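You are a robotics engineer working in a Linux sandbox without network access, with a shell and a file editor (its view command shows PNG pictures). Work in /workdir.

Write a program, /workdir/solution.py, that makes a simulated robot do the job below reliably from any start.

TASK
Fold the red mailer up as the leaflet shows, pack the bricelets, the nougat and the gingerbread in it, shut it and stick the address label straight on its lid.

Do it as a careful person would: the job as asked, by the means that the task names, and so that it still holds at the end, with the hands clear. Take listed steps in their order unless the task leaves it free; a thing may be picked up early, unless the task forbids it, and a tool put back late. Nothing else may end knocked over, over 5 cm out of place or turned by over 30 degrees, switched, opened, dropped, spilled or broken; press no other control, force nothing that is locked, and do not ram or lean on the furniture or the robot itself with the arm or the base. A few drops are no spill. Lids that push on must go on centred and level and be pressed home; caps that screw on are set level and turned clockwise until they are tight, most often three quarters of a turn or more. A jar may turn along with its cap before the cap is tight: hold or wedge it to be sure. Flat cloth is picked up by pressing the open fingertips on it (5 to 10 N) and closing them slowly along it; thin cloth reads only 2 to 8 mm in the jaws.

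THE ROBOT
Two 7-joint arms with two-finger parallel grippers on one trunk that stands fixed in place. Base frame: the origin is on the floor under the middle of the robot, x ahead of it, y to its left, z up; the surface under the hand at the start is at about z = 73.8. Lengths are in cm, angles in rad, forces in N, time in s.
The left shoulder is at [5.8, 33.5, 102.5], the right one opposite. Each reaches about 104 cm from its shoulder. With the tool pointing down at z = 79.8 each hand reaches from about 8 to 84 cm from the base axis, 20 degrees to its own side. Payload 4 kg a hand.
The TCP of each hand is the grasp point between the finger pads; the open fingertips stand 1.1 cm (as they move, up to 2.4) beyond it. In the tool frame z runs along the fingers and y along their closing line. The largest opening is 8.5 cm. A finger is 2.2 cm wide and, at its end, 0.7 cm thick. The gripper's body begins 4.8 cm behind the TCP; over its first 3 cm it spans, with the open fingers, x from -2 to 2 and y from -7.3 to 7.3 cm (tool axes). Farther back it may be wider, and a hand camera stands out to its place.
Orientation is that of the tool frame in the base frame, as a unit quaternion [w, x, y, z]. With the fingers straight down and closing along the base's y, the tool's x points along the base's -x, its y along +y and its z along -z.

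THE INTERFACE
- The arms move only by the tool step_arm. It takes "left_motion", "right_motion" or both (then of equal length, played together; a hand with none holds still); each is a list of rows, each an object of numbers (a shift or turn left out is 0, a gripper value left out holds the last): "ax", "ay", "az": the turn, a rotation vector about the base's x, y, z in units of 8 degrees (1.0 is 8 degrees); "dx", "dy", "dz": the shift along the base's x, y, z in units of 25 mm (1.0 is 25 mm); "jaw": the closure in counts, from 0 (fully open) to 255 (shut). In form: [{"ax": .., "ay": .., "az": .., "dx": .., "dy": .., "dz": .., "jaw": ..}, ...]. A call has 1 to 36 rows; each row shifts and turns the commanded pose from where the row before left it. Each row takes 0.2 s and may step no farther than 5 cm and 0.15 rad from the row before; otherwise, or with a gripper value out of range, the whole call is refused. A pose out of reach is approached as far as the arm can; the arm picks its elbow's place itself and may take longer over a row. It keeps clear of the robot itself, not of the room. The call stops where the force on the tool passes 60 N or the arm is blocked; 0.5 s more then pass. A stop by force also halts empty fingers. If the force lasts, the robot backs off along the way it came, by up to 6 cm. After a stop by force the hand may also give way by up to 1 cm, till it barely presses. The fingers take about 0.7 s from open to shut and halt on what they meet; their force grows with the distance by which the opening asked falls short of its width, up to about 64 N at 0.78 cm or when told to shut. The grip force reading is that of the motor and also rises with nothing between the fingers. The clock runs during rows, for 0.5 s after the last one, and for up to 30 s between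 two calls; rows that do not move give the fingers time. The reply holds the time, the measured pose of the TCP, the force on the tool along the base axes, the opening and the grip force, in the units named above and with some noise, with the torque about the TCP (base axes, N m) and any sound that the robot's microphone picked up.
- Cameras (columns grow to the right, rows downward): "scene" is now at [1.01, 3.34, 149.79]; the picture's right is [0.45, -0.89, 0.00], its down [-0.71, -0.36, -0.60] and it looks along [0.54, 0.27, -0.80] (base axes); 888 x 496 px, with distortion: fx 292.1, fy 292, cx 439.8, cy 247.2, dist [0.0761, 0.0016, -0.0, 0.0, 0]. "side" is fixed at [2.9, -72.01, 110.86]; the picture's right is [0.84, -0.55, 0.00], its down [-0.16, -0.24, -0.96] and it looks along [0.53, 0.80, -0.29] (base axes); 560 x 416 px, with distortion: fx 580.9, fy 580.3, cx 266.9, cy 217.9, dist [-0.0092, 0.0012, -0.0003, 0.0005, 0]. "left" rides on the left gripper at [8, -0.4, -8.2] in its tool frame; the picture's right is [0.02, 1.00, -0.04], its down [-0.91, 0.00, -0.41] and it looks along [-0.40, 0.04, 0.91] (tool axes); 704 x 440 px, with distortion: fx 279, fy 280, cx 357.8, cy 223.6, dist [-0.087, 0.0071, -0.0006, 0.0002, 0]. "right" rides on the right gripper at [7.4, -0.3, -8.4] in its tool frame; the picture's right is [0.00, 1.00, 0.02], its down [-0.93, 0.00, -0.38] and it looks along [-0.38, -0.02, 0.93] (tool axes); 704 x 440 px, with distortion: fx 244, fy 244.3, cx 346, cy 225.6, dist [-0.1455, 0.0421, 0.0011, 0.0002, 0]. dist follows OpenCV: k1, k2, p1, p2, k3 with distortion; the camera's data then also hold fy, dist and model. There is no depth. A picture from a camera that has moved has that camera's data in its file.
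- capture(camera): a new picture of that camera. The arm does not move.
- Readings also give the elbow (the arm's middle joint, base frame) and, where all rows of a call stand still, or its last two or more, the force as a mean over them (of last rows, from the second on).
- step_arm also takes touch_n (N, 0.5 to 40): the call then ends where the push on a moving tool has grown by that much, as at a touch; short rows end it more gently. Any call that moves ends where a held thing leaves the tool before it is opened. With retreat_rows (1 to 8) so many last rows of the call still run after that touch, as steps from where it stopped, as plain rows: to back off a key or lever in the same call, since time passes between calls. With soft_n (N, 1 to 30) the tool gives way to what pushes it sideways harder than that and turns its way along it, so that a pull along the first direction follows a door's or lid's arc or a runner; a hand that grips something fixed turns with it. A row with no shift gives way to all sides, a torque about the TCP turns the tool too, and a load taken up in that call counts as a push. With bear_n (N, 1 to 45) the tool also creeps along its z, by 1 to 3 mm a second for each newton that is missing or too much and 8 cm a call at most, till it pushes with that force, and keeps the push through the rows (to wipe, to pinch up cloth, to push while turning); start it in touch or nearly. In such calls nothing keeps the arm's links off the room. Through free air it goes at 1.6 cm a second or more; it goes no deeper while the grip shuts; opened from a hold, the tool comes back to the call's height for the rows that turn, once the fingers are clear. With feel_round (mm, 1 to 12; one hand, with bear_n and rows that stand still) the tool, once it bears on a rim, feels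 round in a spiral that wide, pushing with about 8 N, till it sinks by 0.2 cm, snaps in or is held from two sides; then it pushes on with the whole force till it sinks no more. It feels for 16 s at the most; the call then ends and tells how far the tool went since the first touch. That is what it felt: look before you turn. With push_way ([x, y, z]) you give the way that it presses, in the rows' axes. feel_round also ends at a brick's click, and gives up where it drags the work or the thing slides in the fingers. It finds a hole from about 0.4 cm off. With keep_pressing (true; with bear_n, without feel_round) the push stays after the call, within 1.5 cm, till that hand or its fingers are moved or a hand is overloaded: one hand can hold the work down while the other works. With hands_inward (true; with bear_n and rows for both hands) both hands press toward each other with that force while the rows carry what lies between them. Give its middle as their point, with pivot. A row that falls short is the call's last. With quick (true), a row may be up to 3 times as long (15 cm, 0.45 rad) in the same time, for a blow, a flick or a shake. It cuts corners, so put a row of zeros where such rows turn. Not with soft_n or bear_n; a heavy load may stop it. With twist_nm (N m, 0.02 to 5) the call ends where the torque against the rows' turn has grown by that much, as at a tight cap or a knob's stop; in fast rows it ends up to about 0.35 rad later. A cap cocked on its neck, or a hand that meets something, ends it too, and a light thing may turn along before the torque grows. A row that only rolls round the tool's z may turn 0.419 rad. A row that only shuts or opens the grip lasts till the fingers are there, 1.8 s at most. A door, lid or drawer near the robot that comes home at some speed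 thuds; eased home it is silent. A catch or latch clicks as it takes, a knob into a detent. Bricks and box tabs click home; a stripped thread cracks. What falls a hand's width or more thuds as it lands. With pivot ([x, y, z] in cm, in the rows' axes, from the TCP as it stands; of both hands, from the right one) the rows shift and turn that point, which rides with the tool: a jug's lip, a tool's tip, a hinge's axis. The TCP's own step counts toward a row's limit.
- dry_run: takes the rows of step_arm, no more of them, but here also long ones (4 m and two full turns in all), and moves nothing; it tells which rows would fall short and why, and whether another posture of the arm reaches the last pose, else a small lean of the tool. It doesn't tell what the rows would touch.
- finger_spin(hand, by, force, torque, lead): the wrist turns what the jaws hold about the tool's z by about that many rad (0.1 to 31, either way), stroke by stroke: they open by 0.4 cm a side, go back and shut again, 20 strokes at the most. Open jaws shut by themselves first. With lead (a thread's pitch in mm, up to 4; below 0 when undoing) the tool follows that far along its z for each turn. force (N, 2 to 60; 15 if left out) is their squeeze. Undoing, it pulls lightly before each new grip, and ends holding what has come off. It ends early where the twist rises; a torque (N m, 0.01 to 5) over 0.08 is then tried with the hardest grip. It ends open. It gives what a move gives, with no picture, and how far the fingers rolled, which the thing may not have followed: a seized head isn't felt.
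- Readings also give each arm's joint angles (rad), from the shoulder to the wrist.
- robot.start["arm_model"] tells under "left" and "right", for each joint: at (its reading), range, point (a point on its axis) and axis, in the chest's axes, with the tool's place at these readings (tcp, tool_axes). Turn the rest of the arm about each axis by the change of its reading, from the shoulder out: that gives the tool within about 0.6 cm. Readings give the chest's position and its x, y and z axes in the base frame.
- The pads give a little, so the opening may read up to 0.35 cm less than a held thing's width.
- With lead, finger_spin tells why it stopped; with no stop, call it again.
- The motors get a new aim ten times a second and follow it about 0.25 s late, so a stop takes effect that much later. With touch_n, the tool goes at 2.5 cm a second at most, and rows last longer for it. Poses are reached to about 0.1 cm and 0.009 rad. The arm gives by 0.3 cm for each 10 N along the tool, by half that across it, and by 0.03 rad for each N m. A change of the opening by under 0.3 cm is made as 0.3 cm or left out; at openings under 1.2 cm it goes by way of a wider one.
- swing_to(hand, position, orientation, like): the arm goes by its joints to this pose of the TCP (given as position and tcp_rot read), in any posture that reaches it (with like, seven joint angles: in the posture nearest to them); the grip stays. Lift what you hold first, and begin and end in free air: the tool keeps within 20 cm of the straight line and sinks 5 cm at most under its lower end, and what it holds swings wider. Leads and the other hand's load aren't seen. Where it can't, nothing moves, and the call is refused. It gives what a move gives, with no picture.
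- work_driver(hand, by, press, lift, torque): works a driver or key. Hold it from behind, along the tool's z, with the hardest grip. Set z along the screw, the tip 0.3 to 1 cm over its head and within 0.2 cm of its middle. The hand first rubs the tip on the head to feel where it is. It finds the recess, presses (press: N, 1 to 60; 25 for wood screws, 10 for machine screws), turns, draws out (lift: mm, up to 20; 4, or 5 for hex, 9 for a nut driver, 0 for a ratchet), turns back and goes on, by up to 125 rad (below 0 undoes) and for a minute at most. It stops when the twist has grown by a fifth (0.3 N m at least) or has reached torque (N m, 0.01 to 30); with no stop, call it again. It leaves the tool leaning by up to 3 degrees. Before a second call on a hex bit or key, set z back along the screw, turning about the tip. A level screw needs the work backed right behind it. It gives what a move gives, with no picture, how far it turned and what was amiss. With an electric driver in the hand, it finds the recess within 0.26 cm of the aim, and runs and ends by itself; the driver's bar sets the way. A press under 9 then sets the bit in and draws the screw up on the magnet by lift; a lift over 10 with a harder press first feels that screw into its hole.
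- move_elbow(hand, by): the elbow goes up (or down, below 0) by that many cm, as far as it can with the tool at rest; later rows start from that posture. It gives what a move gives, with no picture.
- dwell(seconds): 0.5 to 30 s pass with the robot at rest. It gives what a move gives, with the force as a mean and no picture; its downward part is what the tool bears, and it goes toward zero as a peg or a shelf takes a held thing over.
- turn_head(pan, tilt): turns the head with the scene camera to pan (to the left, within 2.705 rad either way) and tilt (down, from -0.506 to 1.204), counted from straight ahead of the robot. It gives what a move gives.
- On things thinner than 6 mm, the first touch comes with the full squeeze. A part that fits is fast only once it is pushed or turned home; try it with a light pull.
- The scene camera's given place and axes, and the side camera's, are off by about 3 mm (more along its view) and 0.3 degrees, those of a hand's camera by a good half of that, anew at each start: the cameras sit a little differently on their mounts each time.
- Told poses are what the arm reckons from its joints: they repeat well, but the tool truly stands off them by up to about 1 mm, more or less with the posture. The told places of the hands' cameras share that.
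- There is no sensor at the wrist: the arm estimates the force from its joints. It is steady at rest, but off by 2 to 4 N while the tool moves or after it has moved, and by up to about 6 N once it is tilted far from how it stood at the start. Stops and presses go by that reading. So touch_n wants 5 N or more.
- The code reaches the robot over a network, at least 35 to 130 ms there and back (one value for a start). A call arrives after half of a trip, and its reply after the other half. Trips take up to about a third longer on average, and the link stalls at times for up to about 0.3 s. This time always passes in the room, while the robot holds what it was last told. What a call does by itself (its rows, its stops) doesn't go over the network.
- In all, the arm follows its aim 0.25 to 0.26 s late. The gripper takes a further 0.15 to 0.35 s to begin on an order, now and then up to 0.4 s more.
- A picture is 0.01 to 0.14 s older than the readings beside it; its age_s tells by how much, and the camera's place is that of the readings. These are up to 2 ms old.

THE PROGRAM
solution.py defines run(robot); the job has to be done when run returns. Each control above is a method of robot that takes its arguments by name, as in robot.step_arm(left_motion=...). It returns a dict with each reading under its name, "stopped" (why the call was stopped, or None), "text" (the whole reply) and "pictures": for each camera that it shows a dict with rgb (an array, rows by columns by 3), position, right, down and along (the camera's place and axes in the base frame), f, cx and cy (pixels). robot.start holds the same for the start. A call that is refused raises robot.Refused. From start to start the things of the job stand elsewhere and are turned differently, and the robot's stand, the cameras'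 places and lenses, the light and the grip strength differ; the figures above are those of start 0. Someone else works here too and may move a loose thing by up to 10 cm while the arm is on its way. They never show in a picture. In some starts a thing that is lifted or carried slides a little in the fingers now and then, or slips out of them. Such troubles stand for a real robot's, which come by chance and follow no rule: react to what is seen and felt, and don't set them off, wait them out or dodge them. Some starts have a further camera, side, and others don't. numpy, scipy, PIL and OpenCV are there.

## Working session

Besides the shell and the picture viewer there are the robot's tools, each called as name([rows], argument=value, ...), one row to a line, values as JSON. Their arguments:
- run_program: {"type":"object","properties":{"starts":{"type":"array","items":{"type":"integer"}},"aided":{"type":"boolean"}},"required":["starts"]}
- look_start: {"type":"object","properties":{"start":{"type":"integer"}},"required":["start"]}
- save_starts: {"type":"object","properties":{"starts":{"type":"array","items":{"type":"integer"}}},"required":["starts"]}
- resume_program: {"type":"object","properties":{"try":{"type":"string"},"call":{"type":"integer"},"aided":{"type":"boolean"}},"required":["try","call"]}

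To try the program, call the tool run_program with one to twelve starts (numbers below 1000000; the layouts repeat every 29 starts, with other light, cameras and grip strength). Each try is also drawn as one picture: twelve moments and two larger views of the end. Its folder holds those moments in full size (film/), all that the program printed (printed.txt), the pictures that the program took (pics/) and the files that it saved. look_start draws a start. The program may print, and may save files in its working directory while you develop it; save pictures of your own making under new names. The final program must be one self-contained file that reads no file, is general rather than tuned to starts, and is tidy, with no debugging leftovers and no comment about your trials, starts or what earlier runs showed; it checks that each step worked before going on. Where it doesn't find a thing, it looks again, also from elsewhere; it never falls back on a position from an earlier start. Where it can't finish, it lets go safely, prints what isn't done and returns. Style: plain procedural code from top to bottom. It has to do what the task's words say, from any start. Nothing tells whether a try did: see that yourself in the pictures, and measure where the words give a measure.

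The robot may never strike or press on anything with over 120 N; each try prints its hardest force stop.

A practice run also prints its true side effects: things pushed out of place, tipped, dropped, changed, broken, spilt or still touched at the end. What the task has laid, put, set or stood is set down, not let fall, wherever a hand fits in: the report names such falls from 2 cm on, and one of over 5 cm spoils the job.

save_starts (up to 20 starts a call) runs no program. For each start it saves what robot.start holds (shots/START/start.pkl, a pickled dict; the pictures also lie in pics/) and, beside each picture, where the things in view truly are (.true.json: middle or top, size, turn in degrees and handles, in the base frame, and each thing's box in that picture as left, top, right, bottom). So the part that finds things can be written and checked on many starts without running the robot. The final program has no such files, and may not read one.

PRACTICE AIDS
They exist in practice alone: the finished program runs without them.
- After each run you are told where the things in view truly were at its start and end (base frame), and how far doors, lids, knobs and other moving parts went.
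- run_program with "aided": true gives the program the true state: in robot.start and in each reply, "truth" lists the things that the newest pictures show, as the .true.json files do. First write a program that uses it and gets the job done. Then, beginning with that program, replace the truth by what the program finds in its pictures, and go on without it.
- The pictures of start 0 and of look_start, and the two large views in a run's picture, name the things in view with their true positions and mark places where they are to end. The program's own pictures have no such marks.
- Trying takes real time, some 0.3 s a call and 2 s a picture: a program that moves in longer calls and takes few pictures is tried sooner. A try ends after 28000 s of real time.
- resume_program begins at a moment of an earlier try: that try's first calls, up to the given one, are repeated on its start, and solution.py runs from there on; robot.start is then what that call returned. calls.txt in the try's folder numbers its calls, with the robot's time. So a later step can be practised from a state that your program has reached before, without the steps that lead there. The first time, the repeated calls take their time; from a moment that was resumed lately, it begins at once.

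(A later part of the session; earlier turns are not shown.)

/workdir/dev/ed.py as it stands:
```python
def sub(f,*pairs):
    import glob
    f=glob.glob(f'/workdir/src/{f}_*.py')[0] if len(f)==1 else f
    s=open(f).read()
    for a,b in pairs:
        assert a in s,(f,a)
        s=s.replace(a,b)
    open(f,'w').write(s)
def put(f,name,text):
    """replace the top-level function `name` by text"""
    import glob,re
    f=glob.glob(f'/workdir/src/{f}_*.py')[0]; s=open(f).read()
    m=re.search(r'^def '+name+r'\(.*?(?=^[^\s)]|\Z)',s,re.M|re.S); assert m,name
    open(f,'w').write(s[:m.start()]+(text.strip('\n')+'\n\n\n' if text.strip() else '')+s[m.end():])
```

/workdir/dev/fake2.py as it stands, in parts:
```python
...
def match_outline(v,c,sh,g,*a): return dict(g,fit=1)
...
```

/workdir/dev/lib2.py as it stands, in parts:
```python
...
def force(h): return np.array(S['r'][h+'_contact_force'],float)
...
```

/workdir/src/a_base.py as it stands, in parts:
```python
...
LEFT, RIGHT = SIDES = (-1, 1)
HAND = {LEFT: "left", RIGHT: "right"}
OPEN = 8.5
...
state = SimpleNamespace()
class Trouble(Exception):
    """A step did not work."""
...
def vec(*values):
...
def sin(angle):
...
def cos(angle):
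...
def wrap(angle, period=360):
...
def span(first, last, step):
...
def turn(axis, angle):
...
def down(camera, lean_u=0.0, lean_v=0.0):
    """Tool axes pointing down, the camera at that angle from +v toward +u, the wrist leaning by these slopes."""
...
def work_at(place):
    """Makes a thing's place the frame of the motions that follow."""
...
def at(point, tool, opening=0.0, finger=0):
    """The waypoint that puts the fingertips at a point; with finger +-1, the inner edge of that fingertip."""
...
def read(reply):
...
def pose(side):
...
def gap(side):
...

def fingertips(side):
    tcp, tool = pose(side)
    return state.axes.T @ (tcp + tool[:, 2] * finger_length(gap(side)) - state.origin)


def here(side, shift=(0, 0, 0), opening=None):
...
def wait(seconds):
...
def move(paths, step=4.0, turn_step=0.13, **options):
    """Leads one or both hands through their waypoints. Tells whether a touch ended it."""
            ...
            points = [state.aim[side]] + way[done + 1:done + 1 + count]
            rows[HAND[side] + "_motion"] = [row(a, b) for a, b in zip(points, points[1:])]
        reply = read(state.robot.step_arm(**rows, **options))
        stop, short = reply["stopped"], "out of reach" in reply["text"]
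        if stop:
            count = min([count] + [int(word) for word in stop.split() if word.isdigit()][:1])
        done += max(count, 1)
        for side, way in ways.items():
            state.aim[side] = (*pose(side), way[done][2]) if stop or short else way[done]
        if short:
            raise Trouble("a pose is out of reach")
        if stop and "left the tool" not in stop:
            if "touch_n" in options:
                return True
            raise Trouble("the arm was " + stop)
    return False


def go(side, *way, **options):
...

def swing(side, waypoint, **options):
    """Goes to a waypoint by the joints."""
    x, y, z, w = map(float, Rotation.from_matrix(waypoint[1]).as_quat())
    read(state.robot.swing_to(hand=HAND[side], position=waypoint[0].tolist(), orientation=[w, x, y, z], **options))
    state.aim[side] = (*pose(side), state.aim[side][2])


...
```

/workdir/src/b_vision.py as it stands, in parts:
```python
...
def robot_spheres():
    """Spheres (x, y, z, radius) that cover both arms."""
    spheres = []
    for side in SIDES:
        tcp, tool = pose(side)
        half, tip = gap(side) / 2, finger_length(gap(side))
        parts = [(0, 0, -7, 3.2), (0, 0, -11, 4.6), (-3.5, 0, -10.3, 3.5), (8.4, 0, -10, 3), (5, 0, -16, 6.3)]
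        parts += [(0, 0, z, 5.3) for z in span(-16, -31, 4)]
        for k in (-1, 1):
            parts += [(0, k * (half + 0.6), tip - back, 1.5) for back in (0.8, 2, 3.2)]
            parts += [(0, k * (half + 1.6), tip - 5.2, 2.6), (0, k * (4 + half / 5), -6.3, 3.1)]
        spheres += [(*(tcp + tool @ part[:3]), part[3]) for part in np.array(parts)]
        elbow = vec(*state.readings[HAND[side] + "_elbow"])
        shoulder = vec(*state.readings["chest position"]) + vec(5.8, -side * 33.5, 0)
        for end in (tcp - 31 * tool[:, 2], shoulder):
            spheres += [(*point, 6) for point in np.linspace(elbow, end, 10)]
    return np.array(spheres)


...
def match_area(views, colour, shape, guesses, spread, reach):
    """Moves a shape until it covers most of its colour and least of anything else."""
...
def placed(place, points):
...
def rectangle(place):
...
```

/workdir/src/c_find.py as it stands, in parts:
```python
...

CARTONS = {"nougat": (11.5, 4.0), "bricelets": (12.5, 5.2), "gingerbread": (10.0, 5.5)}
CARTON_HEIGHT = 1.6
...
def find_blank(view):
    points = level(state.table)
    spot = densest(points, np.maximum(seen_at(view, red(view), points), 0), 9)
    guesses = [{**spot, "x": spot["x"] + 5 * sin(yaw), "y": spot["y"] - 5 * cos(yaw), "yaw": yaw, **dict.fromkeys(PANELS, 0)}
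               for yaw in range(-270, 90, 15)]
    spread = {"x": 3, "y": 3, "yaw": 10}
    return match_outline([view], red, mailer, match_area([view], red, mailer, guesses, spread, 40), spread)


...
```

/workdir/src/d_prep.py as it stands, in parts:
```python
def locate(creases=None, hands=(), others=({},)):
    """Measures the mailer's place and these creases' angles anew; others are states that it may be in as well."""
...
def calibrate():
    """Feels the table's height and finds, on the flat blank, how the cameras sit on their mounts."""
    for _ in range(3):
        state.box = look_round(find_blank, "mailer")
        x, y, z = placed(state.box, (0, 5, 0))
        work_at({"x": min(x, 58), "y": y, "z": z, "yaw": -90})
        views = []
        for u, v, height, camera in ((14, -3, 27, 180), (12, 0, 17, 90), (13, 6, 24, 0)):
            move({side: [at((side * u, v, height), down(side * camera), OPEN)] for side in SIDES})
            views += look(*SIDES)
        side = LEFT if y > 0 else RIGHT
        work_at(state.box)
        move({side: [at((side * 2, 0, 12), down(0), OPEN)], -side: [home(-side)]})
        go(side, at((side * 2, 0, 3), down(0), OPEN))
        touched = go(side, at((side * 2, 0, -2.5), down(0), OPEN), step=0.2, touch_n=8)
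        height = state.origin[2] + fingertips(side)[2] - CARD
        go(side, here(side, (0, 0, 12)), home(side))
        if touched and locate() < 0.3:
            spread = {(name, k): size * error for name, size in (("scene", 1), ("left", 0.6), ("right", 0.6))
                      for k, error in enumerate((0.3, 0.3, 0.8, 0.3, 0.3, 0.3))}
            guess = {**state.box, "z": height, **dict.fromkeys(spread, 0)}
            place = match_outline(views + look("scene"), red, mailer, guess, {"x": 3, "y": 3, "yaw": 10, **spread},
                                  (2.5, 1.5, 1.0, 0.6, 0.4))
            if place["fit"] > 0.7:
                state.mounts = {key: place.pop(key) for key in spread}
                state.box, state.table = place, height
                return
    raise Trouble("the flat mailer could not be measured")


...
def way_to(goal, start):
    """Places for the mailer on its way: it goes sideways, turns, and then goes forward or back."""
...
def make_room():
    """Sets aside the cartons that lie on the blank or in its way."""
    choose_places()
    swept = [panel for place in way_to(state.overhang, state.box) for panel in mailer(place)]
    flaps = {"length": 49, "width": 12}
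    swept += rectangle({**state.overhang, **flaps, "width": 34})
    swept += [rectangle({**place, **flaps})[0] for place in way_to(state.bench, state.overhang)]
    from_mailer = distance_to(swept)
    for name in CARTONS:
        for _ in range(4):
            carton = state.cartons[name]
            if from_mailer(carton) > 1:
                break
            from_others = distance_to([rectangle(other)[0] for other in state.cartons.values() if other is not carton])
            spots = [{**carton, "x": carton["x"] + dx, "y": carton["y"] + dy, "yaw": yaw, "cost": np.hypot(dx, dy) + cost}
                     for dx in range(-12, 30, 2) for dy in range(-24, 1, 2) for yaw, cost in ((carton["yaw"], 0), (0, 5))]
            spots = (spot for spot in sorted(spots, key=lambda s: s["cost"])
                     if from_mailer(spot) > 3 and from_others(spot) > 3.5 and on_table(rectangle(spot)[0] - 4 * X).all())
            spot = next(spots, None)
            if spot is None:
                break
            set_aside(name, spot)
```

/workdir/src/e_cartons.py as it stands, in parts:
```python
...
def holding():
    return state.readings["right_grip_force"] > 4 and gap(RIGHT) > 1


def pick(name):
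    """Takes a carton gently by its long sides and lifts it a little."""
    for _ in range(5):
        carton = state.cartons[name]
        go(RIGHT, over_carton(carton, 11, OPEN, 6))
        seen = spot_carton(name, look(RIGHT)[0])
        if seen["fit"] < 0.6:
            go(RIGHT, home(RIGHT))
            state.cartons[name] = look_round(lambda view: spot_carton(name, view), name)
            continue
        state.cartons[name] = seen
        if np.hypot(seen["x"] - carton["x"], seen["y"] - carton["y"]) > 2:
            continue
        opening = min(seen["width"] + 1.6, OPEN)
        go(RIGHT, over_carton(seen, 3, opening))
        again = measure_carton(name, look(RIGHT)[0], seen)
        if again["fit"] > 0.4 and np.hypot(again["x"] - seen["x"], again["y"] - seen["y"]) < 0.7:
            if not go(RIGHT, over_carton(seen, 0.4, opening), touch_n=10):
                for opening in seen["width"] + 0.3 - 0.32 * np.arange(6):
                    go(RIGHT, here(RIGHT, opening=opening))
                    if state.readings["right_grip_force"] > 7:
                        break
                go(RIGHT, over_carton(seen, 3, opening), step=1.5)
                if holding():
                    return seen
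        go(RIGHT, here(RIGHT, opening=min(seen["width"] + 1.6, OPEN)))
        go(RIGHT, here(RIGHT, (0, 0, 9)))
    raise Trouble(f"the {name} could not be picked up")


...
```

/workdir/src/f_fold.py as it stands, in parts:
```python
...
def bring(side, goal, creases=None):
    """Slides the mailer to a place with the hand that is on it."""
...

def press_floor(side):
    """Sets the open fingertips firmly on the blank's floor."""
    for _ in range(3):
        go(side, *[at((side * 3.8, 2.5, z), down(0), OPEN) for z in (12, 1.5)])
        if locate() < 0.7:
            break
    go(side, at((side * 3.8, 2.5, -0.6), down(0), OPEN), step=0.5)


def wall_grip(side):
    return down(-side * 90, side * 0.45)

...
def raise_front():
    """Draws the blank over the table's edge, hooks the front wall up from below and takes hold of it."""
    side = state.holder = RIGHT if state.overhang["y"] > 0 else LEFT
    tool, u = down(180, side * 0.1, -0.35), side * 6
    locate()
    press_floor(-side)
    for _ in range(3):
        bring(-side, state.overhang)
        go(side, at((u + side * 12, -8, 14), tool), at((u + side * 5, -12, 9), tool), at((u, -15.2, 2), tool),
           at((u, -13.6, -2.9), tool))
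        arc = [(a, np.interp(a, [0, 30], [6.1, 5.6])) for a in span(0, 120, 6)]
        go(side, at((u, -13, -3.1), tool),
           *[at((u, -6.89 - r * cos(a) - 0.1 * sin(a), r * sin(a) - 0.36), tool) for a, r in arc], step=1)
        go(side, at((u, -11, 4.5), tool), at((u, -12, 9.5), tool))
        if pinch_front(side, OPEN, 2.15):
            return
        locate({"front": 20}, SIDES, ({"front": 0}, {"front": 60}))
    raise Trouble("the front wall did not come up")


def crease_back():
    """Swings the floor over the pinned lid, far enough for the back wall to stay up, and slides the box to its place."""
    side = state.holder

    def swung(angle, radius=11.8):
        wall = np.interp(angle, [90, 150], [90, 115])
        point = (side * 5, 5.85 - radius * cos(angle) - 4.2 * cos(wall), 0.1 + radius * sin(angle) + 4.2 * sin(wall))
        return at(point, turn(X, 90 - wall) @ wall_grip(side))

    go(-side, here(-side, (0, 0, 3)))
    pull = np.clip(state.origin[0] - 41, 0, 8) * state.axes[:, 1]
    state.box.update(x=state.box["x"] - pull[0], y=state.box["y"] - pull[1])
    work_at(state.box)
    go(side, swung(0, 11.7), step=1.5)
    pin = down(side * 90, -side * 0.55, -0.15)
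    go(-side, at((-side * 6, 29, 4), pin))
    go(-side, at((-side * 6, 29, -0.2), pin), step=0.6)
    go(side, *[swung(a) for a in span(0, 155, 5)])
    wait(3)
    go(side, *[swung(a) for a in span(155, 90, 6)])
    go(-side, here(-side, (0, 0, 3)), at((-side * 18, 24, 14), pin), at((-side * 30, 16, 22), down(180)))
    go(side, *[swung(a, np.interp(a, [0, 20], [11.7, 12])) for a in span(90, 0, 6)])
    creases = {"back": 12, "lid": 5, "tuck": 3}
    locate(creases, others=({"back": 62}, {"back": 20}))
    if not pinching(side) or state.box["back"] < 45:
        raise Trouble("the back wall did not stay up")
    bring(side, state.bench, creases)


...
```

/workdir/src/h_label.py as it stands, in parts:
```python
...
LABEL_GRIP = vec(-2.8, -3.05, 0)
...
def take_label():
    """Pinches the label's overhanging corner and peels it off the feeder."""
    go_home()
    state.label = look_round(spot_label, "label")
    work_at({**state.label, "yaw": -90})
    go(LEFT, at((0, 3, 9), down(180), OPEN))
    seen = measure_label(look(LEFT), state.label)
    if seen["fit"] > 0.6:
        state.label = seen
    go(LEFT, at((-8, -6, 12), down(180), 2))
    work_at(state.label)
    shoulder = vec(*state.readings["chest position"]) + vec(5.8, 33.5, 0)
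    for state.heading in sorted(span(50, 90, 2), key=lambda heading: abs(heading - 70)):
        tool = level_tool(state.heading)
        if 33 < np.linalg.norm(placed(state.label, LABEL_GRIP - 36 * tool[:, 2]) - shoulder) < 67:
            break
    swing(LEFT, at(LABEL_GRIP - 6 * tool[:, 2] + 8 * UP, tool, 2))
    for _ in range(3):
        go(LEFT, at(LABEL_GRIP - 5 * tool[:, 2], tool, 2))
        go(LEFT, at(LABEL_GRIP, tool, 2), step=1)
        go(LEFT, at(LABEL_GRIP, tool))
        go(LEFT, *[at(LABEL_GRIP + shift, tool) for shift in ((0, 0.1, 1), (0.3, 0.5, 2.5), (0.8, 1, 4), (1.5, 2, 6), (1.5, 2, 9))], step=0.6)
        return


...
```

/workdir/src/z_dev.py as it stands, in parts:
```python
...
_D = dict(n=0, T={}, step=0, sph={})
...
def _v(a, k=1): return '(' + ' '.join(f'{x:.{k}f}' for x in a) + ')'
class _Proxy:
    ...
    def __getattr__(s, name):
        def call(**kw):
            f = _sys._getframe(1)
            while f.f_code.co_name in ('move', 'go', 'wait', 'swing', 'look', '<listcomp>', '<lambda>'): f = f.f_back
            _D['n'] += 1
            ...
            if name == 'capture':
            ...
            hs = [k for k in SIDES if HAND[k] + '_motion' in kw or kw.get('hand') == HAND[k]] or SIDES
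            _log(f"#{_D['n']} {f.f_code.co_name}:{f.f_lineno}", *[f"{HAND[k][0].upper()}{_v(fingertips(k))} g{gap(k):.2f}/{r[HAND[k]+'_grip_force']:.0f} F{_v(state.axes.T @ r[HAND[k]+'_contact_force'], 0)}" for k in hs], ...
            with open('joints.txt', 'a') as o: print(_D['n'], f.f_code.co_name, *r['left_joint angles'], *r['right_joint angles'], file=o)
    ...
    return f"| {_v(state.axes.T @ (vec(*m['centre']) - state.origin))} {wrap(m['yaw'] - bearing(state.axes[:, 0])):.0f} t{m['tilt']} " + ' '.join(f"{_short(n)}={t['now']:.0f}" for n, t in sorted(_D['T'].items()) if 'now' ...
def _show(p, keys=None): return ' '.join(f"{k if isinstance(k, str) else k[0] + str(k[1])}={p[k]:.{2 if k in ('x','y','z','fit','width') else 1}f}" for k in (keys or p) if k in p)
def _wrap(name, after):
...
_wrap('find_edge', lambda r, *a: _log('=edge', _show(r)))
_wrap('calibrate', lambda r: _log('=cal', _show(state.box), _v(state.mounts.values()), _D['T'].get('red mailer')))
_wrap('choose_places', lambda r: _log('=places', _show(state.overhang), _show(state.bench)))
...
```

```bash
cd /workdir && python3 - <<'E'
import sys; sys.path.insert(0,'dev')
from ed import *
sub('a',
('''def fingertips(side):''','''def force(side):
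    return vec(*state.readings[HAND[side] + "_contact_force"])


def shoulder(side):
    return vec(*state.readings["chest position"]) + vec(5.8, -side * 33.5, 0)


def leeway(side, waypoint):
    """How far the wrist stays within the arm's reach."""
    distance = np.linalg.norm(waypoint[0] - 31 * waypoint[1][:, 2] - shoulder(side))
    return min(distance - 25, 73 - distance)


def fingertips(side):'''),
('''            state.aim[side] = (*pose(side), way[done][2]) if stop or short else way[done]
''','''            tcp, tool, opening = way[done]
            if stop or short:
                tcp, tool = pose(side)
            elif np.linalg.norm(force(side)) < 4:
                tcp = (tcp + pose(side)[0]) / 2
            state.aim[side] = tcp, tool, opening
'''),
('''def swing(side, waypoint''','''def press(side, newtons):
    """Lowers a hand that is about to touch until it bears with that force."""
    for _ in range(5):
        missing = newtons - force(side)[2]
        if missing < 3:
            return
        go(side, here(side, (0, 0, -missing / 30)), step=0.5)
    raise Trouble("the hand finds nothing to press on")


def swing(side, waypoint'''))
sub('b',('''        shoulder = vec(*state.readings["chest position"]) + vec(5.8, -side * 33.5, 0)
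        for end in (tcp - 31 * tool[:, 2], shoulder):''','''        for end in (tcp - 31 * tool[:, 2], shoulder(side)):'''))
sub('h',('''    shoulder = vec(*state.readings["chest position"]) + vec(5.8, 33.5, 0)
''',''),('''        if 33 < np.linalg.norm(placed(state.label, LABEL_GRIP - 36 * tool[:, 2]) - shoulder) < 67:''','''        if leeway(LEFT, at(LABEL_GRIP - 2.5 * tool[:, 2], tool)) > 7:'''))
sub('c',('''CARTONS = {"nougat": (11.5, 4.0), "bricelets": (12.5, 5.2),''','''CARTONS = {"bricelets": (12.5, 5.2), "nougat": (11.5, 4.0),'''),
('''    return match_outline([view], red, mailer, match_area([view], red, mailer, guesses, spread, 40), spread)''',
'''    return match_outline([view], red, mailer, match_area([view], red, mailer, guesses, spread, 40), {**spread, "z": 1})'''))
sub('d',('''    swept += rectangle({**state.overhang, **flaps, "width": 34})
''','''    swept += [rectangle({**place, "length": 36, "width": 19})[0] for place in way_to(state.overhang, state.box)]
    swept += rectangle({**state.overhang, **flaps, "width": 34})
'''))
sub('e',('''                for opening in seen["width"] + 0.3 - 0.32 * np.arange(6):
                    go(RIGHT, here(RIGHT, opening=opening))
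                    if state.readings["right_grip_force"] > 7:
                        break
''','''                for opening in seen["width"] - vec(0.1, 0.2, 0.3):
                    go(RIGHT, here(RIGHT, opening=opening + 0.45), here(RIGHT, opening=opening))
                    if state.readings["right_grip_force"] > 3:
                        break
'''),('''["right_grip_force"] > 4 and gap(RIGHT) > 1''','''["right_grip_force"] > 1.5'''))
put('f','park','')
put('f','bring','''
def arrived(goal):
    box = state.box
    return np.hypot(box["x"] - goal["x"], box["y"] - goal["y"]) < 0.7 and abs(wrap(box["yaw"] - goal["yaw"])) < 2.5


def slide_blank(goal):
    """Slides the flat blank between two fingertips that stand on the table, in opposite corners of its outline."""
    def corners(diagonal, places, height, slack):
        paths = {side: [] for side in SIDES}
        for place in places:
            work_at(place)
            for side in SIDES:
                paths[side].append(at((side * (15.15 + slack), side * diagonal * (6.95 + slack), height), down(0)))
        return paths

    def ease(diagonal):
        return min(leeway(side, point) for side, path in corners(diagonal, way, 0, 0).items() for point in path)

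    for _ in range(5):
        locate()
        if arrived(goal):
            return
        way = way_to(goal, state.box)
        diagonal = max((-1, 1), key=ease)
        move(corners(diagonal, way[:1], 8, 1.2))
        move(corners(diagonal, way[:1], 1, 1.2))
        if locate() < 0.7:
            move(corners(diagonal, way[:1], -0.25, 1.2), step=0.5)
            move(corners(diagonal, way, -0.25, 0.15), step=1, turn_step=0.05)
            move(corners(diagonal, [goal], 0.1, 0.6))
        move({side: [here(side, (0, 0, 8))] for side in SIDES})
    raise Trouble("the blank does not follow the hands")
''')
put('f','press_floor','''
def press_floor(side):
    """Slides the blank over the table's edge and sets the open fingertips firmly on its floor."""
    for _ in range(3):
        slide_blank(state.overhang)
        go(side, *[at((side * 3.8, 2.5, z), down(0), OPEN) for z in (8, 0.6)])
        if locate() < 0.7:
            return press(side, 18)
        go(side, here(side, (0, 0, 8)))
    raise Trouble("the blank does not stay in place")
''')
sub('f',('''    locate()
    press_floor(-side)
    for _ in range(3):
        bring(-side, state.overhang)
''','''    press_floor(-side)
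    for _ in range(3):
'''),
('''    go(-side, at((-side * 6, 29, 4), pin))
    go(-side, at((-side * 6, 29, -0.2), pin), step=0.6)
''','''    go(-side, at((-side * 6, 29, 4), pin), at((-side * 6, 29, 1), pin))
    press(-side, 22)
'''),
('''    bring(side, state.bench, creases)
''','''    work_at(state.bench)
    go(side, swung(0, 11.7), step=1)
    state.box.update(state.bench)
    locate(creases)
'''))
sub('z',('''/{r[HAND[k]+'_grip_force']:.0f}''','''/{r[HAND[k]+'_grip_force']:.1f}'''),
('''_show(state.box), _v(state.mounts.values()), _D['T'].get('red mailer')))''','''_show(state.box, ['x', 'y', 'z', 'yaw', 'fit']), (_D['T'].get('red mailer') or {}).get('centre')))'''),
('''for k in (keys or p) if k in p)''','''for k in (keys or p) if k in p and (keys or p[k]))'''))
s=open('dev/mk').read().replace("for f in sorted(glob.glob('/workdir/src/[a-y]_*.py')))","for f in sorted(glob.glob('/workdir/src/[a-y]_*.py')) if not(a==['final'] and '/x_' in f))")
open('dev/mk','w').write(s)
E
cat > src/x_exp.py <<'E'
def crease_back():
    side = state.holder
    def swung(angle, radius=11.8, s=0):
        wall = np.interp(angle, [90, 150], [90, 115])
        point = (side * 5, 5.85 - radius * cos(angle) - 4.2 * cos(wall) - 0.65 * s, 0.1 + radius * sin(angle) + 4.2 * sin(wall) - 0.75 * s)
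        return at(point, turn(X, 90 - wall) @ wall_grip(side))
    go(-side, here(-side, (0, 0, 3)))
    pull = np.clip(state.origin[0] - 41, 0, 8) * state.axes[:, 1]
    state.box.update(x=state.box["x"] - pull[0], y=state.box["y"] - pull[1])
    work_at(state.box)
    go(side, swung(0, 11.7), step=1.5)
    pin = down(side * 90, -side * 0.55, -0.15)
    go(-side, at((-side * 6, 29, 4), pin), at((-side * 6, 29, 1), pin))
    press(-side, 22)
    go(side, *[swung(a) for a in span(0, 90, 5)])
    for dwell, s in ((3, 0), (20, 0), (5, 1.0)):
        go(side, *[swung(a) for a in span(90, 155, 5)])
        if s: go(side, swung(155, s=s), step=0.2)
        wait(dwell)
        go(side, *[swung(a) for a in span(155, 90, 6)])
        go(-side, here(-side, (0, 0, 3)), at((-side * 18, 24, 14), pin), at((-side * 30, 16, 22), pin))
        go(side, *[swung(a, np.interp(a, [0, 20], [11.7, 12])) for a in span(90, 0, 6)])
        locate({"back": 12, "lid": 5, "tuck": 3}, others=({"back": 62}, {"back": 20}))
        if s: break
        go(side, *[swung(a) for a in span(0, 100, 5)])
        go(-side, at((-side * 18, 24, 14), pin), at((-side * 6, 29, 4), pin), at((-side * 6, 29, 1), pin))
        press(-side, 22)
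E
dev/mk 3
```

```text
(no output)
```

run_program(starts=[0,2,10,11], aided=true)

```text
start 0: the program ran to its end; ended at 271 s after 129 calls; force stops 0; side effects: gp box front is still touched; picture: runs/037_start0/film.png
truly, at the start (base frame, cm): red mailer middle [41.3, 10.6, 73.9], turned -86.0 degrees; bricelets middle [34.7, -22.1, 74.6], turned -73.0 degrees; red mailer inside top [41.7, 10.7, 74.0], turned -86.0 degrees; nougat middle [46.8, -25.9, 74.6], turned 56.0 degrees; gingerbread middle [57.8, -21.2, 74.6], turned 56.0 degrees; address label middle [48.0, 40.5, 81.3], turned -64.0 degrees; red mailer left back ear middle [49.8, 22.9, 73.9], turned to 0.0 degrees (shut 90.0, open 0.0); red mailer left outer wall middle [40.4, 23.6, 73.9], turned to -0.0 degrees (shut 90.0, open 0.0); red mailer left wall top middle [40.2, 27.4, 73.9], turned to 0.0 degrees (shut 90.0, open 0.0); red mailer left lid wing middle [59.4, 23.1, 73.9], turned to 0.0 degrees (shut 90.0, open 0.0); red mailer left inner wall middle [40.0, 31.1, 73.9], turned to 0.0 degrees (shut 90.0, open 0.0); label feeder middle [51.4, 42.2, 77.5], turned -64.0 degrees; red mailer back wall middle [50.7, 11.2, 73.9], turned to -0.0 degrees (shut 90.0, open 0.0); red mailer right inner wall middle [42.6, -9.9, 73.9], turned to 0.0 degrees (shut 90.0, open 0.0); red mailer lid middle [60.0, 11.8, 73.9], turned to 0.0 degrees (shut 90.0, open 0.0); red mailer right wall top middle [42.4, -6.1, 73.9], turned to 0.0 degrees (shut 90.0, open 0.0)
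truly, at the end (base frame, cm): red mailer middle [34.8, 3.0, 73.9], turned -85.0 degrees; bricelets middle [40.5, -37.9, 74.6], turned 0.0 degrees; red mailer inside top [35.2, 3.0, 74.0], turned -85.0 degrees; nougat middle [42.2, -27.5, 74.6], turned 0.0 degrees; gingerbread middle [63.1, -24.9, 74.6], turned 56.0 degrees; address label middle [48.0, 40.5, 81.3], turned -64.0 degrees; red mailer front wall middle [28.9, 2.5, 77.5], turned to 89.9 degrees (shut 90.0, open 0.0); red mailer right front ear middle [29.9, -9.2, 77.3], turned to 0.0 degrees (shut 90.0, open 0.0); red mailer right outer wall middle [35.9, -9.9, 73.9], turned to 0.3 degrees (shut 90.0, open 0.0); red mailer right wall top middle [36.2, -13.7, 73.9], turned to 0.0 degrees (shut 90.0, open 0.0); red mailer right back ear middle [43.1, -8.0, 77.0], turned to 0.0 degrees (shut 90.0, open 0.0); red mailer back wall middle [42.2, 3.6, 77.1], turned to 63.7 degrees (shut 90.0, open 0.0); red mailer right inner wall middle [36.5, -17.5, 74.0], turned to 0.0 degrees (shut 90.0, open 0.0); red mailer left front ear middle [28.0, 14.2, 77.3], turned to 0.0 degrees (shut 90.0, open 0.0); red mailer right lid wing middle [47.3, -7.2, 85.6], turned to 0.1 degrees (shut 90.0, open 0.0); red mailer lid middle [46.3, 4.0, 85.5], turned to -0.0 degrees (shut 90.0, open 0.0)
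truly, parts that move: red mailer left back ear turns from 90 (shut) to 0 (open) degrees: 0 at the start, 0 to 0.3 on the way, 0.1 at the end; red mailer left outer wall turns from 90 (shut) to 0 (open) degrees: -0 at the start, -0.8 to 0.1 on the way, -0.5 at the end; red mailer left wall top turns from 90 (shut) to 0 (open) degrees: 0 at the start, 0 to 0 on the way, 0 at the end; red mailer left lid wing turns from 90 (shut) to 0 (open) degrees: 0 at the start, 0 to 0.6 on the way, 0.6 at the end; red mailer left inner wall turns from 90 (shut) to 0 (open) degrees: 0 at the start, 0 to 0 on the way, 0 at the end; red mailer back wall turns from 90 (shut) to 0 (open) degrees: -0 at the start, -0 to 146.9 on the way, 63.7 at the end; red mailer right inner wall turns from 90 (shut) to 0 (open) degrees: 0 at the start, 0 to 0 on the way, 0 at the end; red mailer lid turns from 90 (shut) to 0 (open) degrees: 0 at the start, -0.1 to 14.4 on the way, -0 at the end
The mailer is folded, packed, shut and labelled.

start 2: the program ran to its end; ended at 155 s after 93 calls; force stops 0; side effects: none; picture: runs/037_start2/film.png
truly, at the start (base frame, cm): red mailer middle [49.1, -9.3, 75.0], turned -109.0 degrees; bricelets middle [42.6, -31.4, 76.0], turned 1.0 degrees; red mailer inside top [49.5, -9.4, 75.1], turned -109.0 degrees; nougat middle [59.8, -35.7, 75.7], turned 103.0 degrees; gingerbread middle [70.1, -37.6, 75.7], turned -128.0 degrees; address label middle [47.0, 33.5, 82.4], turned -98.0 degrees; red mailer right inner wall middle [42.4, -28.8, 75.0], turned to -0.1 degrees (shut 90.0, open 0.0); red mailer left front ear middle [44.1, 4.8, 75.0], turned to -0.0 degrees (shut 90.0, open 0.0); red mailer right wall top middle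 [43.7, -25.2, 75.0], turned to -0.1 degrees (shut 90.0, open 0.0); red mailer right outer wall middle [44.9, -21.6, 75.0], turned to 0.1 degrees (shut 90.0, open 0.0); red mailer left wall top middle [54.5, 6.6, 75.0], turned to -0.0 degrees (shut 90.0, open 0.0); red mailer left inner wall middle [55.7, 10.1, 75.0], turned to -0.0 degrees (shut 90.0, open 0.0); red mailer left outer wall middle [53.3, 2.9, 75.0], turned to 0.0 degrees (shut 90.0, open 0.0); red mailer right back ear middle [54.1, -23.4, 75.0], turned to 0.0 degrees (shut 90.0, open 0.0); red mailer right front ear middle [36.5, -17.4, 75.0], turned to 0.0 degrees (shut 90.0, open 0.0); red mailer front wall middle [40.2, -6.3, 75.0], turned to 0.0 degrees (shut 90.0, open 0.0)
truly, at the end (base frame, cm): red mailer middle [49.1, -9.3, 75.0], turned -109.0 degrees; bricelets middle [52.5, -49.4, 75.8], turned 1.0 degrees; red mailer inside top [49.5, -9.4, 75.1], turned -109.0 degrees; nougat middle [53.2, -39.4, 75.7], turned 180.0 degrees; gingerbread middle [70.1, -37.6, 75.7], turned -128.0 degrees; address label middle [47.0, 33.5, 82.4], turned -98.0 degrees; red mailer right back ear middle [54.1, -23.3, 75.0], turned to 0.0 degrees (shut 90.0, open 0.0); red mailer back wall middle [58.1, -12.3, 75.0], turned to -0.0 degrees (shut 90.0, open 0.0); red mailer right outer wall middle [44.9, -21.5, 75.0], turned to 0.0 degrees (shut 90.0, open 0.0); red mailer left front ear middle [44.1, 4.8, 75.0], turned to 0.0 degrees (shut 90.0, open 0.0); red mailer right wall top middle [43.7, -25.1, 75.0], turned to -0.0 degrees (shut 90.0, open 0.0); red mailer right lid wing middle [63.3, -26.0, 75.0], turned to 0.1 degrees (shut 90.0, open 0.0); red mailer lid middle [66.9, -15.3, 75.0], turned to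 0.0 degrees (shut 90.0, open 0.0); red mailer right inner wall middle [42.5, -28.7, 75.0], turned to 0.0 degrees (shut 90.0, open 0.0); red mailer front wall middle [40.2, -6.2, 75.0], turned to -0.0 degrees (shut 90.0, open 0.0); red mailer right front ear middle [36.5, -17.3, 75.0], turned to 0.0 degrees (shut 90.0, open 0.0)
truly, parts that move: red mailer right inner wall turns from 90 (shut) to 0 (open) degrees: -0.1 at the start, -0.1 to 0 on the way, 0 at the end; red mailer left front ear turns from 90 (shut) to 0 (open) degrees: -0 at the start, -0 to -0 on the way, 0 at the end; red mailer right wall top turns from 90 (shut) to 0 (open) degrees: -0.1 at the start, -0.1 to -0 on the way, -0 at the end; red mailer right outer wall turns from 90 (shut) to 0 (open) degrees: 0.1 at the start, 0 to 0.1 on the way, 0 at the end; red mailer left wall top turns from 90 (shut) to 0 (open) degrees: -0 at the start, -0 to -0 on the way, -0 at the end; red mailer left inner wall turns from 90 (shut) to 0 (open) degrees: -0 at the start, -0 to -0 on the way, -0 at the end; red mailer left outer wall turns from 90 (shut) to 0 (open) degrees: 0 at the start, 0 to 0 on the way, 0 at the end; red mailer right back ear turns from 90 (shut) to 0 (open) degrees: 0 at the start, 0 to 0 on the way, 0 at the end
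Stopped: the blank does not follow the hands. Not done: raise the front wall, raise the back wall, build the first side, build the second side, pack the bricelets, pack the nougat, pack the gingerbread, fold the wings, fold the tuck, shut the lid, take the label, stick the label on.

start 10: the program ran to its end; ended at 64 s after 41 calls; force stops 0; side effects: none; picture: runs/037_start10/film.png
truly, at the start (base frame, cm): red mailer middle [56.7, 8.4, 74.5], turned -131.0 degrees; bricelets middle [54.4, -37.7, 75.2], turned 90.0 degrees; red mailer inside top [57.0, 8.1, 74.6], turned -131.0 degrees; nougat middle [63.3, -31.8, 75.2], turned -96.0 degrees; gingerbread middle [76.5, -34.7, 75.2], turned 111.0 degrees; address label middle [57.1, 36.8, 81.9], turned -88.0 degrees; red mailer front wall middle [49.5, 14.5, 74.5], turned to 0.0 degrees (shut 90.0, open 0.0); red mailer left front ear middle [57.3, 23.3, 74.5], turned to -0.0 degrees (shut 90.0, open 0.0); red mailer left outer wall middle [65.1, 18.2, 74.5], turned to -0.0 degrees (shut 90.0, open 0.0); red mailer right front ear middle [42.0, 5.6, 74.5], turned to -0.0 degrees (shut 90.0, open 0.0); red mailer left wall top middle [67.6, 21.1, 74.5], turned to 0.0 degrees (shut 90.0, open 0.0); red mailer right outer wall middle [48.2, -1.4, 74.5], turned to -0.0 degrees (shut 90.0, open 0.0); red mailer back wall middle [63.8, 2.2, 74.5], turned to -0.0 degrees (shut 90.0, open 0.0); label feeder middle [60.9, 36.9, 78.1], turned -88.0 degrees; red mailer left inner wall middle [70.1, 23.9, 74.5], turned to 0.0 degrees (shut 90.0, open 0.0); red mailer left back ear middle [71.3, 11.1, 74.5], turned to 0.0 degrees (shut 90.0, open 0.0)
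truly, at the end (base frame, cm): red mailer middle [52.2, 0.9, 74.5], turned -89.0 degrees; bricelets middle [54.4, -37.7, 75.2], turned 90.0 degrees; red mailer inside top [52.6, 0.9, 74.6], turned -89.0 degrees; nougat middle [63.3, -31.8, 75.2], turned -96.0 degrees; gingerbread middle [76.5, -34.7, 75.2], turned 111.0 degrees; address label middle [57.1, 36.8, 81.9], turned -88.0 degrees; red mailer left front ear middle [42.7, 12.5, 74.5], turned to 0.0 degrees (shut 90.0, open 0.0); red mailer right back ear middle [61.7, -10.7, 74.5], turned to -0.0 degrees (shut 90.0, open 0.0); red mailer left wall top middle [51.9, 17.7, 74.5], turned to -0.0 degrees (shut 90.0, open 0.0); red mailer left outer wall middle [52.0, 13.9, 74.5], turned to -0.0 degrees (shut 90.0, open 0.0); red mailer right wall top middle [52.5, -15.9, 74.5], turned to 0.0 degrees (shut 90.0, open 0.0); red mailer left inner wall middle [51.8, 21.5, 74.5], turned to -0.0 degrees (shut 90.0, open 0.0); red mailer right outer wall middle [52.4, -12.0, 74.5], turned to -0.0 degrees (shut 90.0, open 0.0); red mailer right inner wall middle [52.5, -19.7, 74.5], turned to -0.0 degrees (shut 90.0, open 0.0); red mailer right lid wing middle [71.2, -10.0, 74.5], turned to 0.0 degrees (shut 90.0, open 0.0); red mailer front wall middle [42.8, 0.7, 74.5], turned to -0.0 degrees (shut 90.0, open 0.0)
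truly, parts that move: red mailer front wall turns from 90 (shut) to 0 (open) degrees: 0 at the start, 0 to 0 on the way, -0 at the end; red mailer left front ear turns from 90 (shut) to 0 (open) degrees: -0 at the start, -0 to -0 on the way, 0 at the end; red mailer left outer wall turns from 90 (shut) to 0 (open) degrees: -0 at the start, -0 to -0 on the way, -0 at the end; red mailer right front ear turns from 90 (shut) to 0 (open) degrees: -0 at the start, -0 to -0 on the way, 0 at the end; red mailer left wall top turns from 90 (shut) to 0 (open) degrees: 0 at the start, 0 to 0 on the way, -0 at the end; red mailer right outer wall turns from 90 (shut) to 0 (open) degrees: -0 at the start, -0 to -0 on the way, -0 at the end; red mailer back wall turns from 90 (shut) to 0 (open) degrees: -0 at the start, -0 to -0 on the way, -0 at the end; red mailer left inner wall turns from 90 (shut) to 0 (open) degrees: 0 at the start, 0 to 0 on the way, -0 at the end
Stopped: the mailer is not seen as it should be. Not done: raise the front wall, raise the back wall, build the first side, build the second side, pack the bricelets, pack the nougat, pack the gingerbread, fold the wings, fold the tuck, shut the lid, take the label, stick the label on.

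start 11: the program ran to its end; ended at 124 s after 69 calls; force stops 0; side effects: none; picture: runs/037_start11/film.png
truly, at the start (base frame, cm): red mailer middle [40.8, 0.8, 73.3], turned -42.0 degrees; bricelets middle [37.3, -37.5, 74.1], turned -167.0 degrees; red mailer inside top [41.1, 1.1, 73.4], turned -42.0 degrees; nougat middle [47.5, -32.9, 74.0], turned -87.0 degrees; gingerbread middle [58.5, -29.9, 74.0], turned 169.0 degrees; address label middle [38.3, 37.5, 80.7], turned -69.0 degrees; red mailer back wall middle [47.2, 7.8, 73.3], turned to -0.0 degrees (shut 90.0, open 0.0); red mailer lid middle [53.5, 14.7, 73.3], turned to 0.0 degrees (shut 90.0, open 0.0); red mailer right lid wing middle [61.8, 7.2, 73.3], turned to 0.0 degrees (shut 90.0, open 0.0); red mailer right back ear middle [55.8, -0.2, 73.3], turned to 0.0 degrees (shut 90.0, open 0.0); red mailer tuck flap middle [59.6, 21.4, 73.3], turned to -0.0 degrees (shut 90.0, open 0.0); red mailer right outer wall middle [50.4, -7.9, 73.3], turned to -0.0 degrees (shut 90.0, open 0.0); red mailer left lid wing middle [45.2, 22.3, 73.3], turned to 0.0 degrees (shut 90.0, open 0.0); red mailer left back ear middle [38.4, 15.6, 73.3], turned to 0.0 degrees (shut 90.0, open 0.0); red mailer right wall top middle [53.3, -10.5, 73.3], turned to 0.0 degrees (shut 90.0, open 0.0); red mailer right inner wall middle [56.0, -13.0, 73.3], turned to 0.0 degrees (shut 90.0, open 0.0)
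truly, at the end (base frame, cm): red mailer middle [45.8, 0.9, 73.3], turned -61.0 degrees; bricelets middle [37.3, -37.5, 74.1], turned -167.0 degrees; red mailer inside top [46.2, 1.1, 73.4], turned -61.0 degrees; nougat middle [47.5, -32.9, 74.0], turned -87.0 degrees; gingerbread middle [58.5, -29.9, 74.0], turned 169.0 degrees; address label middle [38.3, 37.5, 80.7], turned -69.0 degrees; red mailer left back ear middle [48.4, 15.7, 73.3], turned to 0.0 degrees (shut 90.0, open 0.0); red mailer left outer wall middle [39.6, 12.3, 73.3], turned to -0.0 degrees (shut 90.0, open 0.0); red mailer left wall top middle [37.8, 15.6, 73.3], turned to 0.1 degrees (shut 90.0, open 0.0); red mailer left inner wall middle [36.0, 18.9, 73.3], turned to 0.0 degrees (shut 90.0, open 0.0); red mailer right front ear middle [43.3, -13.8, 73.3], turned to -0.0 degrees (shut 90.0, open 0.0); red mailer left lid wing middle [57.0, 19.8, 73.3], turned to 0.1 degrees (shut 90.0, open 0.0); red mailer left front ear middle [32.1, 6.7, 73.3], turned to 0.0 degrees (shut 90.0, open 0.0); red mailer front wall middle [37.6, -3.6, 73.3], turned to -0.0 degrees (shut 90.0, open 0.0); red mailer back wall middle [54.1, 5.5, 73.3], turned to 0.0 degrees (shut 90.0, open 0.0); label feeder middle [41.8, 38.9, 77.0], turned -69.0 degrees
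truly, parts that move: red mailer back wall turns from 90 (shut) to 0 (open) degrees: -0 at the start, -0 to 0.1 on the way, 0 at the end; red mailer lid turns from 90 (shut) to 0 (open) degrees: 0 at the start, 0 to 0 on the way, 0 at the end; red mailer right lid wing turns from 90 (shut) to 0 (open) degrees: 0 at the start, 0 to 0 on the way, 0 at the end; red mailer right back ear turns from 90 (shut) to 0 (open) degrees: 0 at the start, 0 to 0 on the way, 0 at the end; red mailer tuck flap turns from 90 (shut) to 0 (open) degrees: -0 at the start, -0 to -0 on the way, -0 at the end; red mailer right outer wall turns from 90 (shut) to 0 (open) degrees: -0 at the start, -0 to -0 on the way, 0 at the end; red mailer left lid wing turns from 90 (shut) to 0 (open) degrees: 0 at the start, 0 to 0.1 on the way, 0.1 at the end; red mailer left back ear turns from 90 (shut) to 0 (open) degrees: 0 at the start, 0 to 0 on the way, 0 at the end
Stopped: the blank does not follow the hands. Not done: raise the front wall, raise the back wall, build the first side, build the second side, pack the bricelets, pack the nougat, pack the gingerbread, fold the wings, fold the tuck, shut the lid, take the label, stick the label on.
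```

```bash
cd /workdir; cat > dev/lg <<'E'
#!/bin/bash
# dev/lg RUN START STEPFROM [pattern] : log from that step on
f=$(ls -d /workdir/runs/*$1_start$2)/log.txt
sed -n "/^STEP $3 /,\$p" $f | grep -v '^  \|^$\|Traceback\|let_go' | grep -E "${4:-.}" | sed -E 's/\[[-0-9., ]{40,}\]//g; s/ t0 / /; s/-0([ )])/0\1/g' | cut -c1-${W:-165}
E
chmod +x dev/lg; dev/lg 037 0 1 'pick:7[67]|crack|slide|set_aside' | awk 'NR<=40' | cut -d'|' -f1 | head -22; echo; dev/lg 037 0 3 'bw=1|=box'; for s in 2 10 11; do echo == $s; dev/lg 037 $s 2 | head -12; done
```

```text
#28 pick:764 R(31.7 -9.1 2.5) g6.80/0.0 F(1 1 1) 
#30 pick:775 R(31.6 -9.1 2.5) g6.80/0.0 F(0 0 1) 
#31 pick:776 R(31.7 -9.0 11.5) g6.80/0.0 F(0 1 0) 
#36 pick:764 R(25.2 -12.4 2.4) g6.71/0.1 F(0 0 1) 
#38 pick:767 R(25.2 -12.3 -0.1) g6.71/0.0 F(1 1 2) 
#39 pick:769 R(25.2 -12.3 -0.5) g5.11/3.2 F(2 0 2) 
#40 pick:772 R(25.1 -12.3 2.1) g5.11/3.3 F(1 2 0) 
#41 set_aside:783 R(48.0 -4.3 2.1) g5.11/3.2 F(-1 -1 1) 
#42 set_aside:785 R(47.9 -4.4 -0.4) g5.11/3.2 F(0 0 0) 
#43 set_aside:786 R(47.9 -4.4 -0.0) g6.77/0.1 F(0 0 1) 
#44 set_aside:787 R(40.8 5.8 30.0) g8.48/0.0 F(1 1 -1) 
#48 pick:764 R(36.3 2.6 2.3) g5.47/0.0 F(2 0 1) 
#50 pick:767 R(36.4 2.7 -0.2) g5.47/0.0 F(0 2 1) 
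#51 pick:769 R(36.4 2.7 -0.5) g3.80/0.2 F(1 1 2) 
#52 pick:769 R(36.4 2.7 -0.5) g3.67/1.8 F(0 1 2) 
#53 pick:769 R(36.4 2.7 -0.5) g3.60/4.1 F(1 1 2) 
#54 pick:772 R(36.4 2.7 2.1) g3.60/3.8 F(0 0 -1) 
#55 set_aside:783 R(37.7 -1.9 2.1) g3.60/4.8 F(-1 0 0) 
#56 set_aside:785 R(37.7 -1.9 -0.4) g3.60/4.0 F(0 -1 2) 
#57 set_aside:786 R(37.7 -1.9 -0.1) g5.47/0.1 F(0 -1 2) 
#58 set_aside:787 R(40.7 5.9 30.0) g8.44/0.1 F(0 1 0) 
#62 pick:764 R(32.5 14.1 2.5) g6.84/0.0 F(0 0 1) 

#100 crease_back:1288 R(5.0 18.9 9.8) g0.20/57.4 F(0 11 15) | (0.3 11.7 3.9) 1 t160 bw=145 fw=-45 lid=14 row=-4
#101 crease_back:1290 L(-5.9 29.1 0.6) g0.00/53.3 F(-2 -2 20) R(5.0 18.9 9.8) g0.20/57.0 F(0 11 14) | (0.3 11.7 3.9) 1 t161 bw=147 fw=-46 lid=13 row=-2
=box x=34.81 y=3.19 yaw=-84.9 back=60.4 lid=-0.6 tuck=1.2 fit=1.00 | (0.1 0.2 0.1) 0 bw=61 fw=90
#112 crease_back:1288 R(5.1 19.2 10.4) g0.20/57.9 F(2 10 24) | (0.1 12.6 3.6) -2 t149 bw=145 fw=-35 lid=4 row=-5
#113 crease_back:1290 L(-5.8 29.4 0.7) g0.00/53.3 F(-3 0 17) R(5.1 19.3 10.4) g0.20/57.7 F(2 10 23) | (0.1 12.7 3.6) -2 t151 bw=146 fw=-37 lid=5 row=-5
=box x=34.63 y=3.14 yaw=-85.1 back=62.7 lid=-1.0 tuck=-0.4 fit=1.00 | (0.1 0.3 0.1) 0 bw=63 fw=90
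#123 crease_back:1288 R(5.2 19.2 10.4) g0.20/57.5 F(3 10 23) | (0.1 12.7 3.6) -2 t149 bw=145 fw=-35 lid=4 row=-5
#124 crease_back:1289 R(5.2 19.2 10.3) g0.20/57.4 F(3 17 32) | (0.1 12.7 3.5) -2 t150 bw=146 fw=-36 lid=3 row=-5
#125 crease_back:1290 L(-5.8 29.4 0.7) g0.00/53.9 F(-1 0 17) R(5.2 19.2 10.3) g0.20/57.1 F(3 17 32) | (0.1 12.7 3.5) -2 t150 bw=146 fw=-36 lid=3 row=-6
=box x=34.55 y=3.11 yaw=-85.4 back=63.0 lid=-0.9 tuck=-2.3 fit=1.00 | (0.1 0.2 0.1) 0 bw=64 fw=90
== 2
STEP 2 raise_front () call 49 t 87.7  
=box x=49.11 y=-9.35 yaw=-109.0 fit=0.99 | (-0.0 -0.0 0.1) 0 
#51 slide_blank:849 L(-16.4 -8.1 7.9) g0.00/77.7 F(2 0 0) R(16.4 8.2 8.0) g0.00/78.0 F(0 1 1) | (-0.0 -0.0 0.1) 0 
#52 slide_blank:850 L(-16.4 -8.0 1.0) g0.00/77.8 F(2 0 0) R(16.3 8.2 1.0) g0.00/77.9 F(0 -1 0) | (-0.0 -0.0 0.1) 0 
=box x=49.12 y=-9.35 yaw=-108.9 fit=0.99 | (-0.0 -0.0 0.1) 0 
#54 slide_blank:852 L(-16.3 -8.1 0.0) g0.00/77.5 F(1 -1 6) R(16.3 8.1 0.0) g0.00/77.9 F(1 -2 7) | (-0.0 -0.0 0.1) 0 
#55 slide_blank:853 L(-15.2 -6.7 0.0) g0.00/77.6 F(1 4 7) R(15.3 7.5 0.2) g0.00/87.7 F(-1 5 7) | (5.0 3.9 0.1) -24 
#56 slide_blank:854 L(-15.7 -7.5 0.1) g0.00/77.0 F(2 0 0) R(15.7 7.5 0.2) g0.00/87.5 F(-2 -1 3) | (5.0 3.9 0.1) -24 
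#57 slide_blank:855 L(-15.7 -7.5 8.1) g0.00/77.1 F(2 0 0) R(15.8 7.6 8.2) g0.00/77.6 F(0 0 1) | (5.0 3.9 0.1) -24 
=box x=49.11 y=-9.36 yaw=-108.9 fit=0.99 | (-0.1 -0.0 0.1) 0 
#59 slide_blank:849 L(-16.4 -8.1 7.9) g0.00/77.9 F(2 0 1) R(16.4 8.1 7.9) g0.00/77.5 F(-1 -1 1) | (-0.1 -0.0 0.1) 0 
#60 slide_blank:850 L(-16.4 -8.2 1.0) g0.00/77.4 F(2 1 -1) R(16.3 8.1 0.9) g0.00/76.9 F(1 0 3) | (-0.1 -0.0 0.1) 0 
== 10
STEP 2 raise_front () call 25 t 37.4  
=box x=56.60 y=8.34 yaw=-131.0 fit=0.99 | (-0.0 0.1 0.1) 0 
#27 slide_blank:849 L(-16.3 -8.4 8.0) g0.00/62.5 F(1 0 -1) R(16.1 8.1 8.1) g0.00/62.1 F(0 -1 0) | (-0.0 0.1 0.1) 0 
#28 slide_blank:850 L(-16.3 -8.3 0.9) g0.00/62.6 F(-1 0 1) R(16.3 8.2 1.1) g0.00/63.1 F(-1 -2 1) | (-0.0 0.1 0.1) 0 
=box x=56.66 y=8.35 yaw=-131.0 fit=0.99 | (0.0 0.1 0.1) 0 
#30 slide_blank:852 L(-16.4 -8.2 0.0) g0.00/62.5 F(-1 -1 3) R(16.3 8.1 -0.1) g0.00/62.0 F(0 0 3) | (-0.0 0.1 0.1) 0 
#31 slide_blank:853 L(-15.3 -6.8 0.0) g0.00/62.4 F(0 3 5) R(15.4 7.4 -0.1) g0.00/61.8 F(1 2 4) | (-0.1 0.1 0.1) -2 
#32 slide_blank:854 L(-15.7 -7.5 0.1) g0.00/63.0 F(0 1 1) R(15.8 7.5 -0.1) g0.00/62.3 F(-1 -1 0) | (-0.5 -0.6 0.1) -2 
#33 slide_blank:855 L(-15.8 -7.6 8.0) g0.00/62.5 F(1 1 -1) R(15.8 7.5 8.1) g0.00/62.4 F(-1 0 0) | (-0.5 -0.7 0.1) -2 
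!lowfit x=54.58 y=8.50 z=74.38 yaw=-126.6 fit=0.15
!lowfit x=54.36 y=10.94 z=74.38 yaw=-131.6 fit=0.12
<run_path>.Trouble: the mailer is not seen as it should be
== 11
STEP 2 raise_front () call 25 t 52.6  
=box x=40.79 y=0.74 yaw=-42.1 fit=0.99 | (-0.0 0.1 0.1) 0 
#27 slide_blank:849 L(-16.3 8.3 8.1) g0.00/40.1 F(2 0 0) R(16.4 -8.1 7.8) g0.00/37.8 F(1 0 -1) | (-0.0 0.1 0.1) 0 
#28 slide_blank:850 L(-16.4 8.2 1.0) g0.00/39.8 F(1 1 0) R(16.4 -8.1 1.0) g0.00/37.8 F(0 0 -1) | (-0.0 0.1 0.1) 0 
=box x=40.80 y=0.73 yaw=-42.2 fit=0.99 | (-0.1 0.1 0.1) 0 
#30 slide_blank:852 L(-16.3 8.1 -0.0) g0.00/39.9 F(2 -1 6) R(16.4 -8.1 -0.0) g0.00/37.0 F(0 -1 7) | (-0.0 0.1 0.1) 0 
#31 slide_blank:853 L(-15.2 7.5 0.1) g0.00/40.5 F(0 4 8) R(15.2 -6.8 -0.0) g0.00/37.4 F(-1 3 7) | (-0.7 5.1 0.1) 40 
#32 slide_blank:854 L(-15.7 7.6 0.2) g0.00/39.9 F(0 3 0) R(15.7 -7.5 0.0) g0.00/37.7 F(-1 0 0) | (-0.7 5.1 0.1) 40 
#33 slide_blank:855 L(-15.8 7.6 8.1) g0.00/40.7 F(0 1 0) R(15.7 -7.5 8.1) g0.00/37.4 F(0 0 0) | (-0.7 5.1 0.1) 40 
=box x=41.60 y=0.94 yaw=-45.4 fit=0.99 | (0.0 0.1 0.1) -1 
#35 slide_blank:849 L(-16.3 8.2 8.0) g0.00/40.4 F(2 1 0) R(16.4 -8.1 8.0) g0.00/37.1 F(1 0 -1) | (0.0 0.1 0.1) -1 
#36 slide_blank:850 L(-16.3 8.1 1.0) g0.00/40.0 F(2 2 0) R(16.3 -8.2 1.0) g0.00/37.9 F(-2 -1 0) | (0.0 0.1 0.1) -1 
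```

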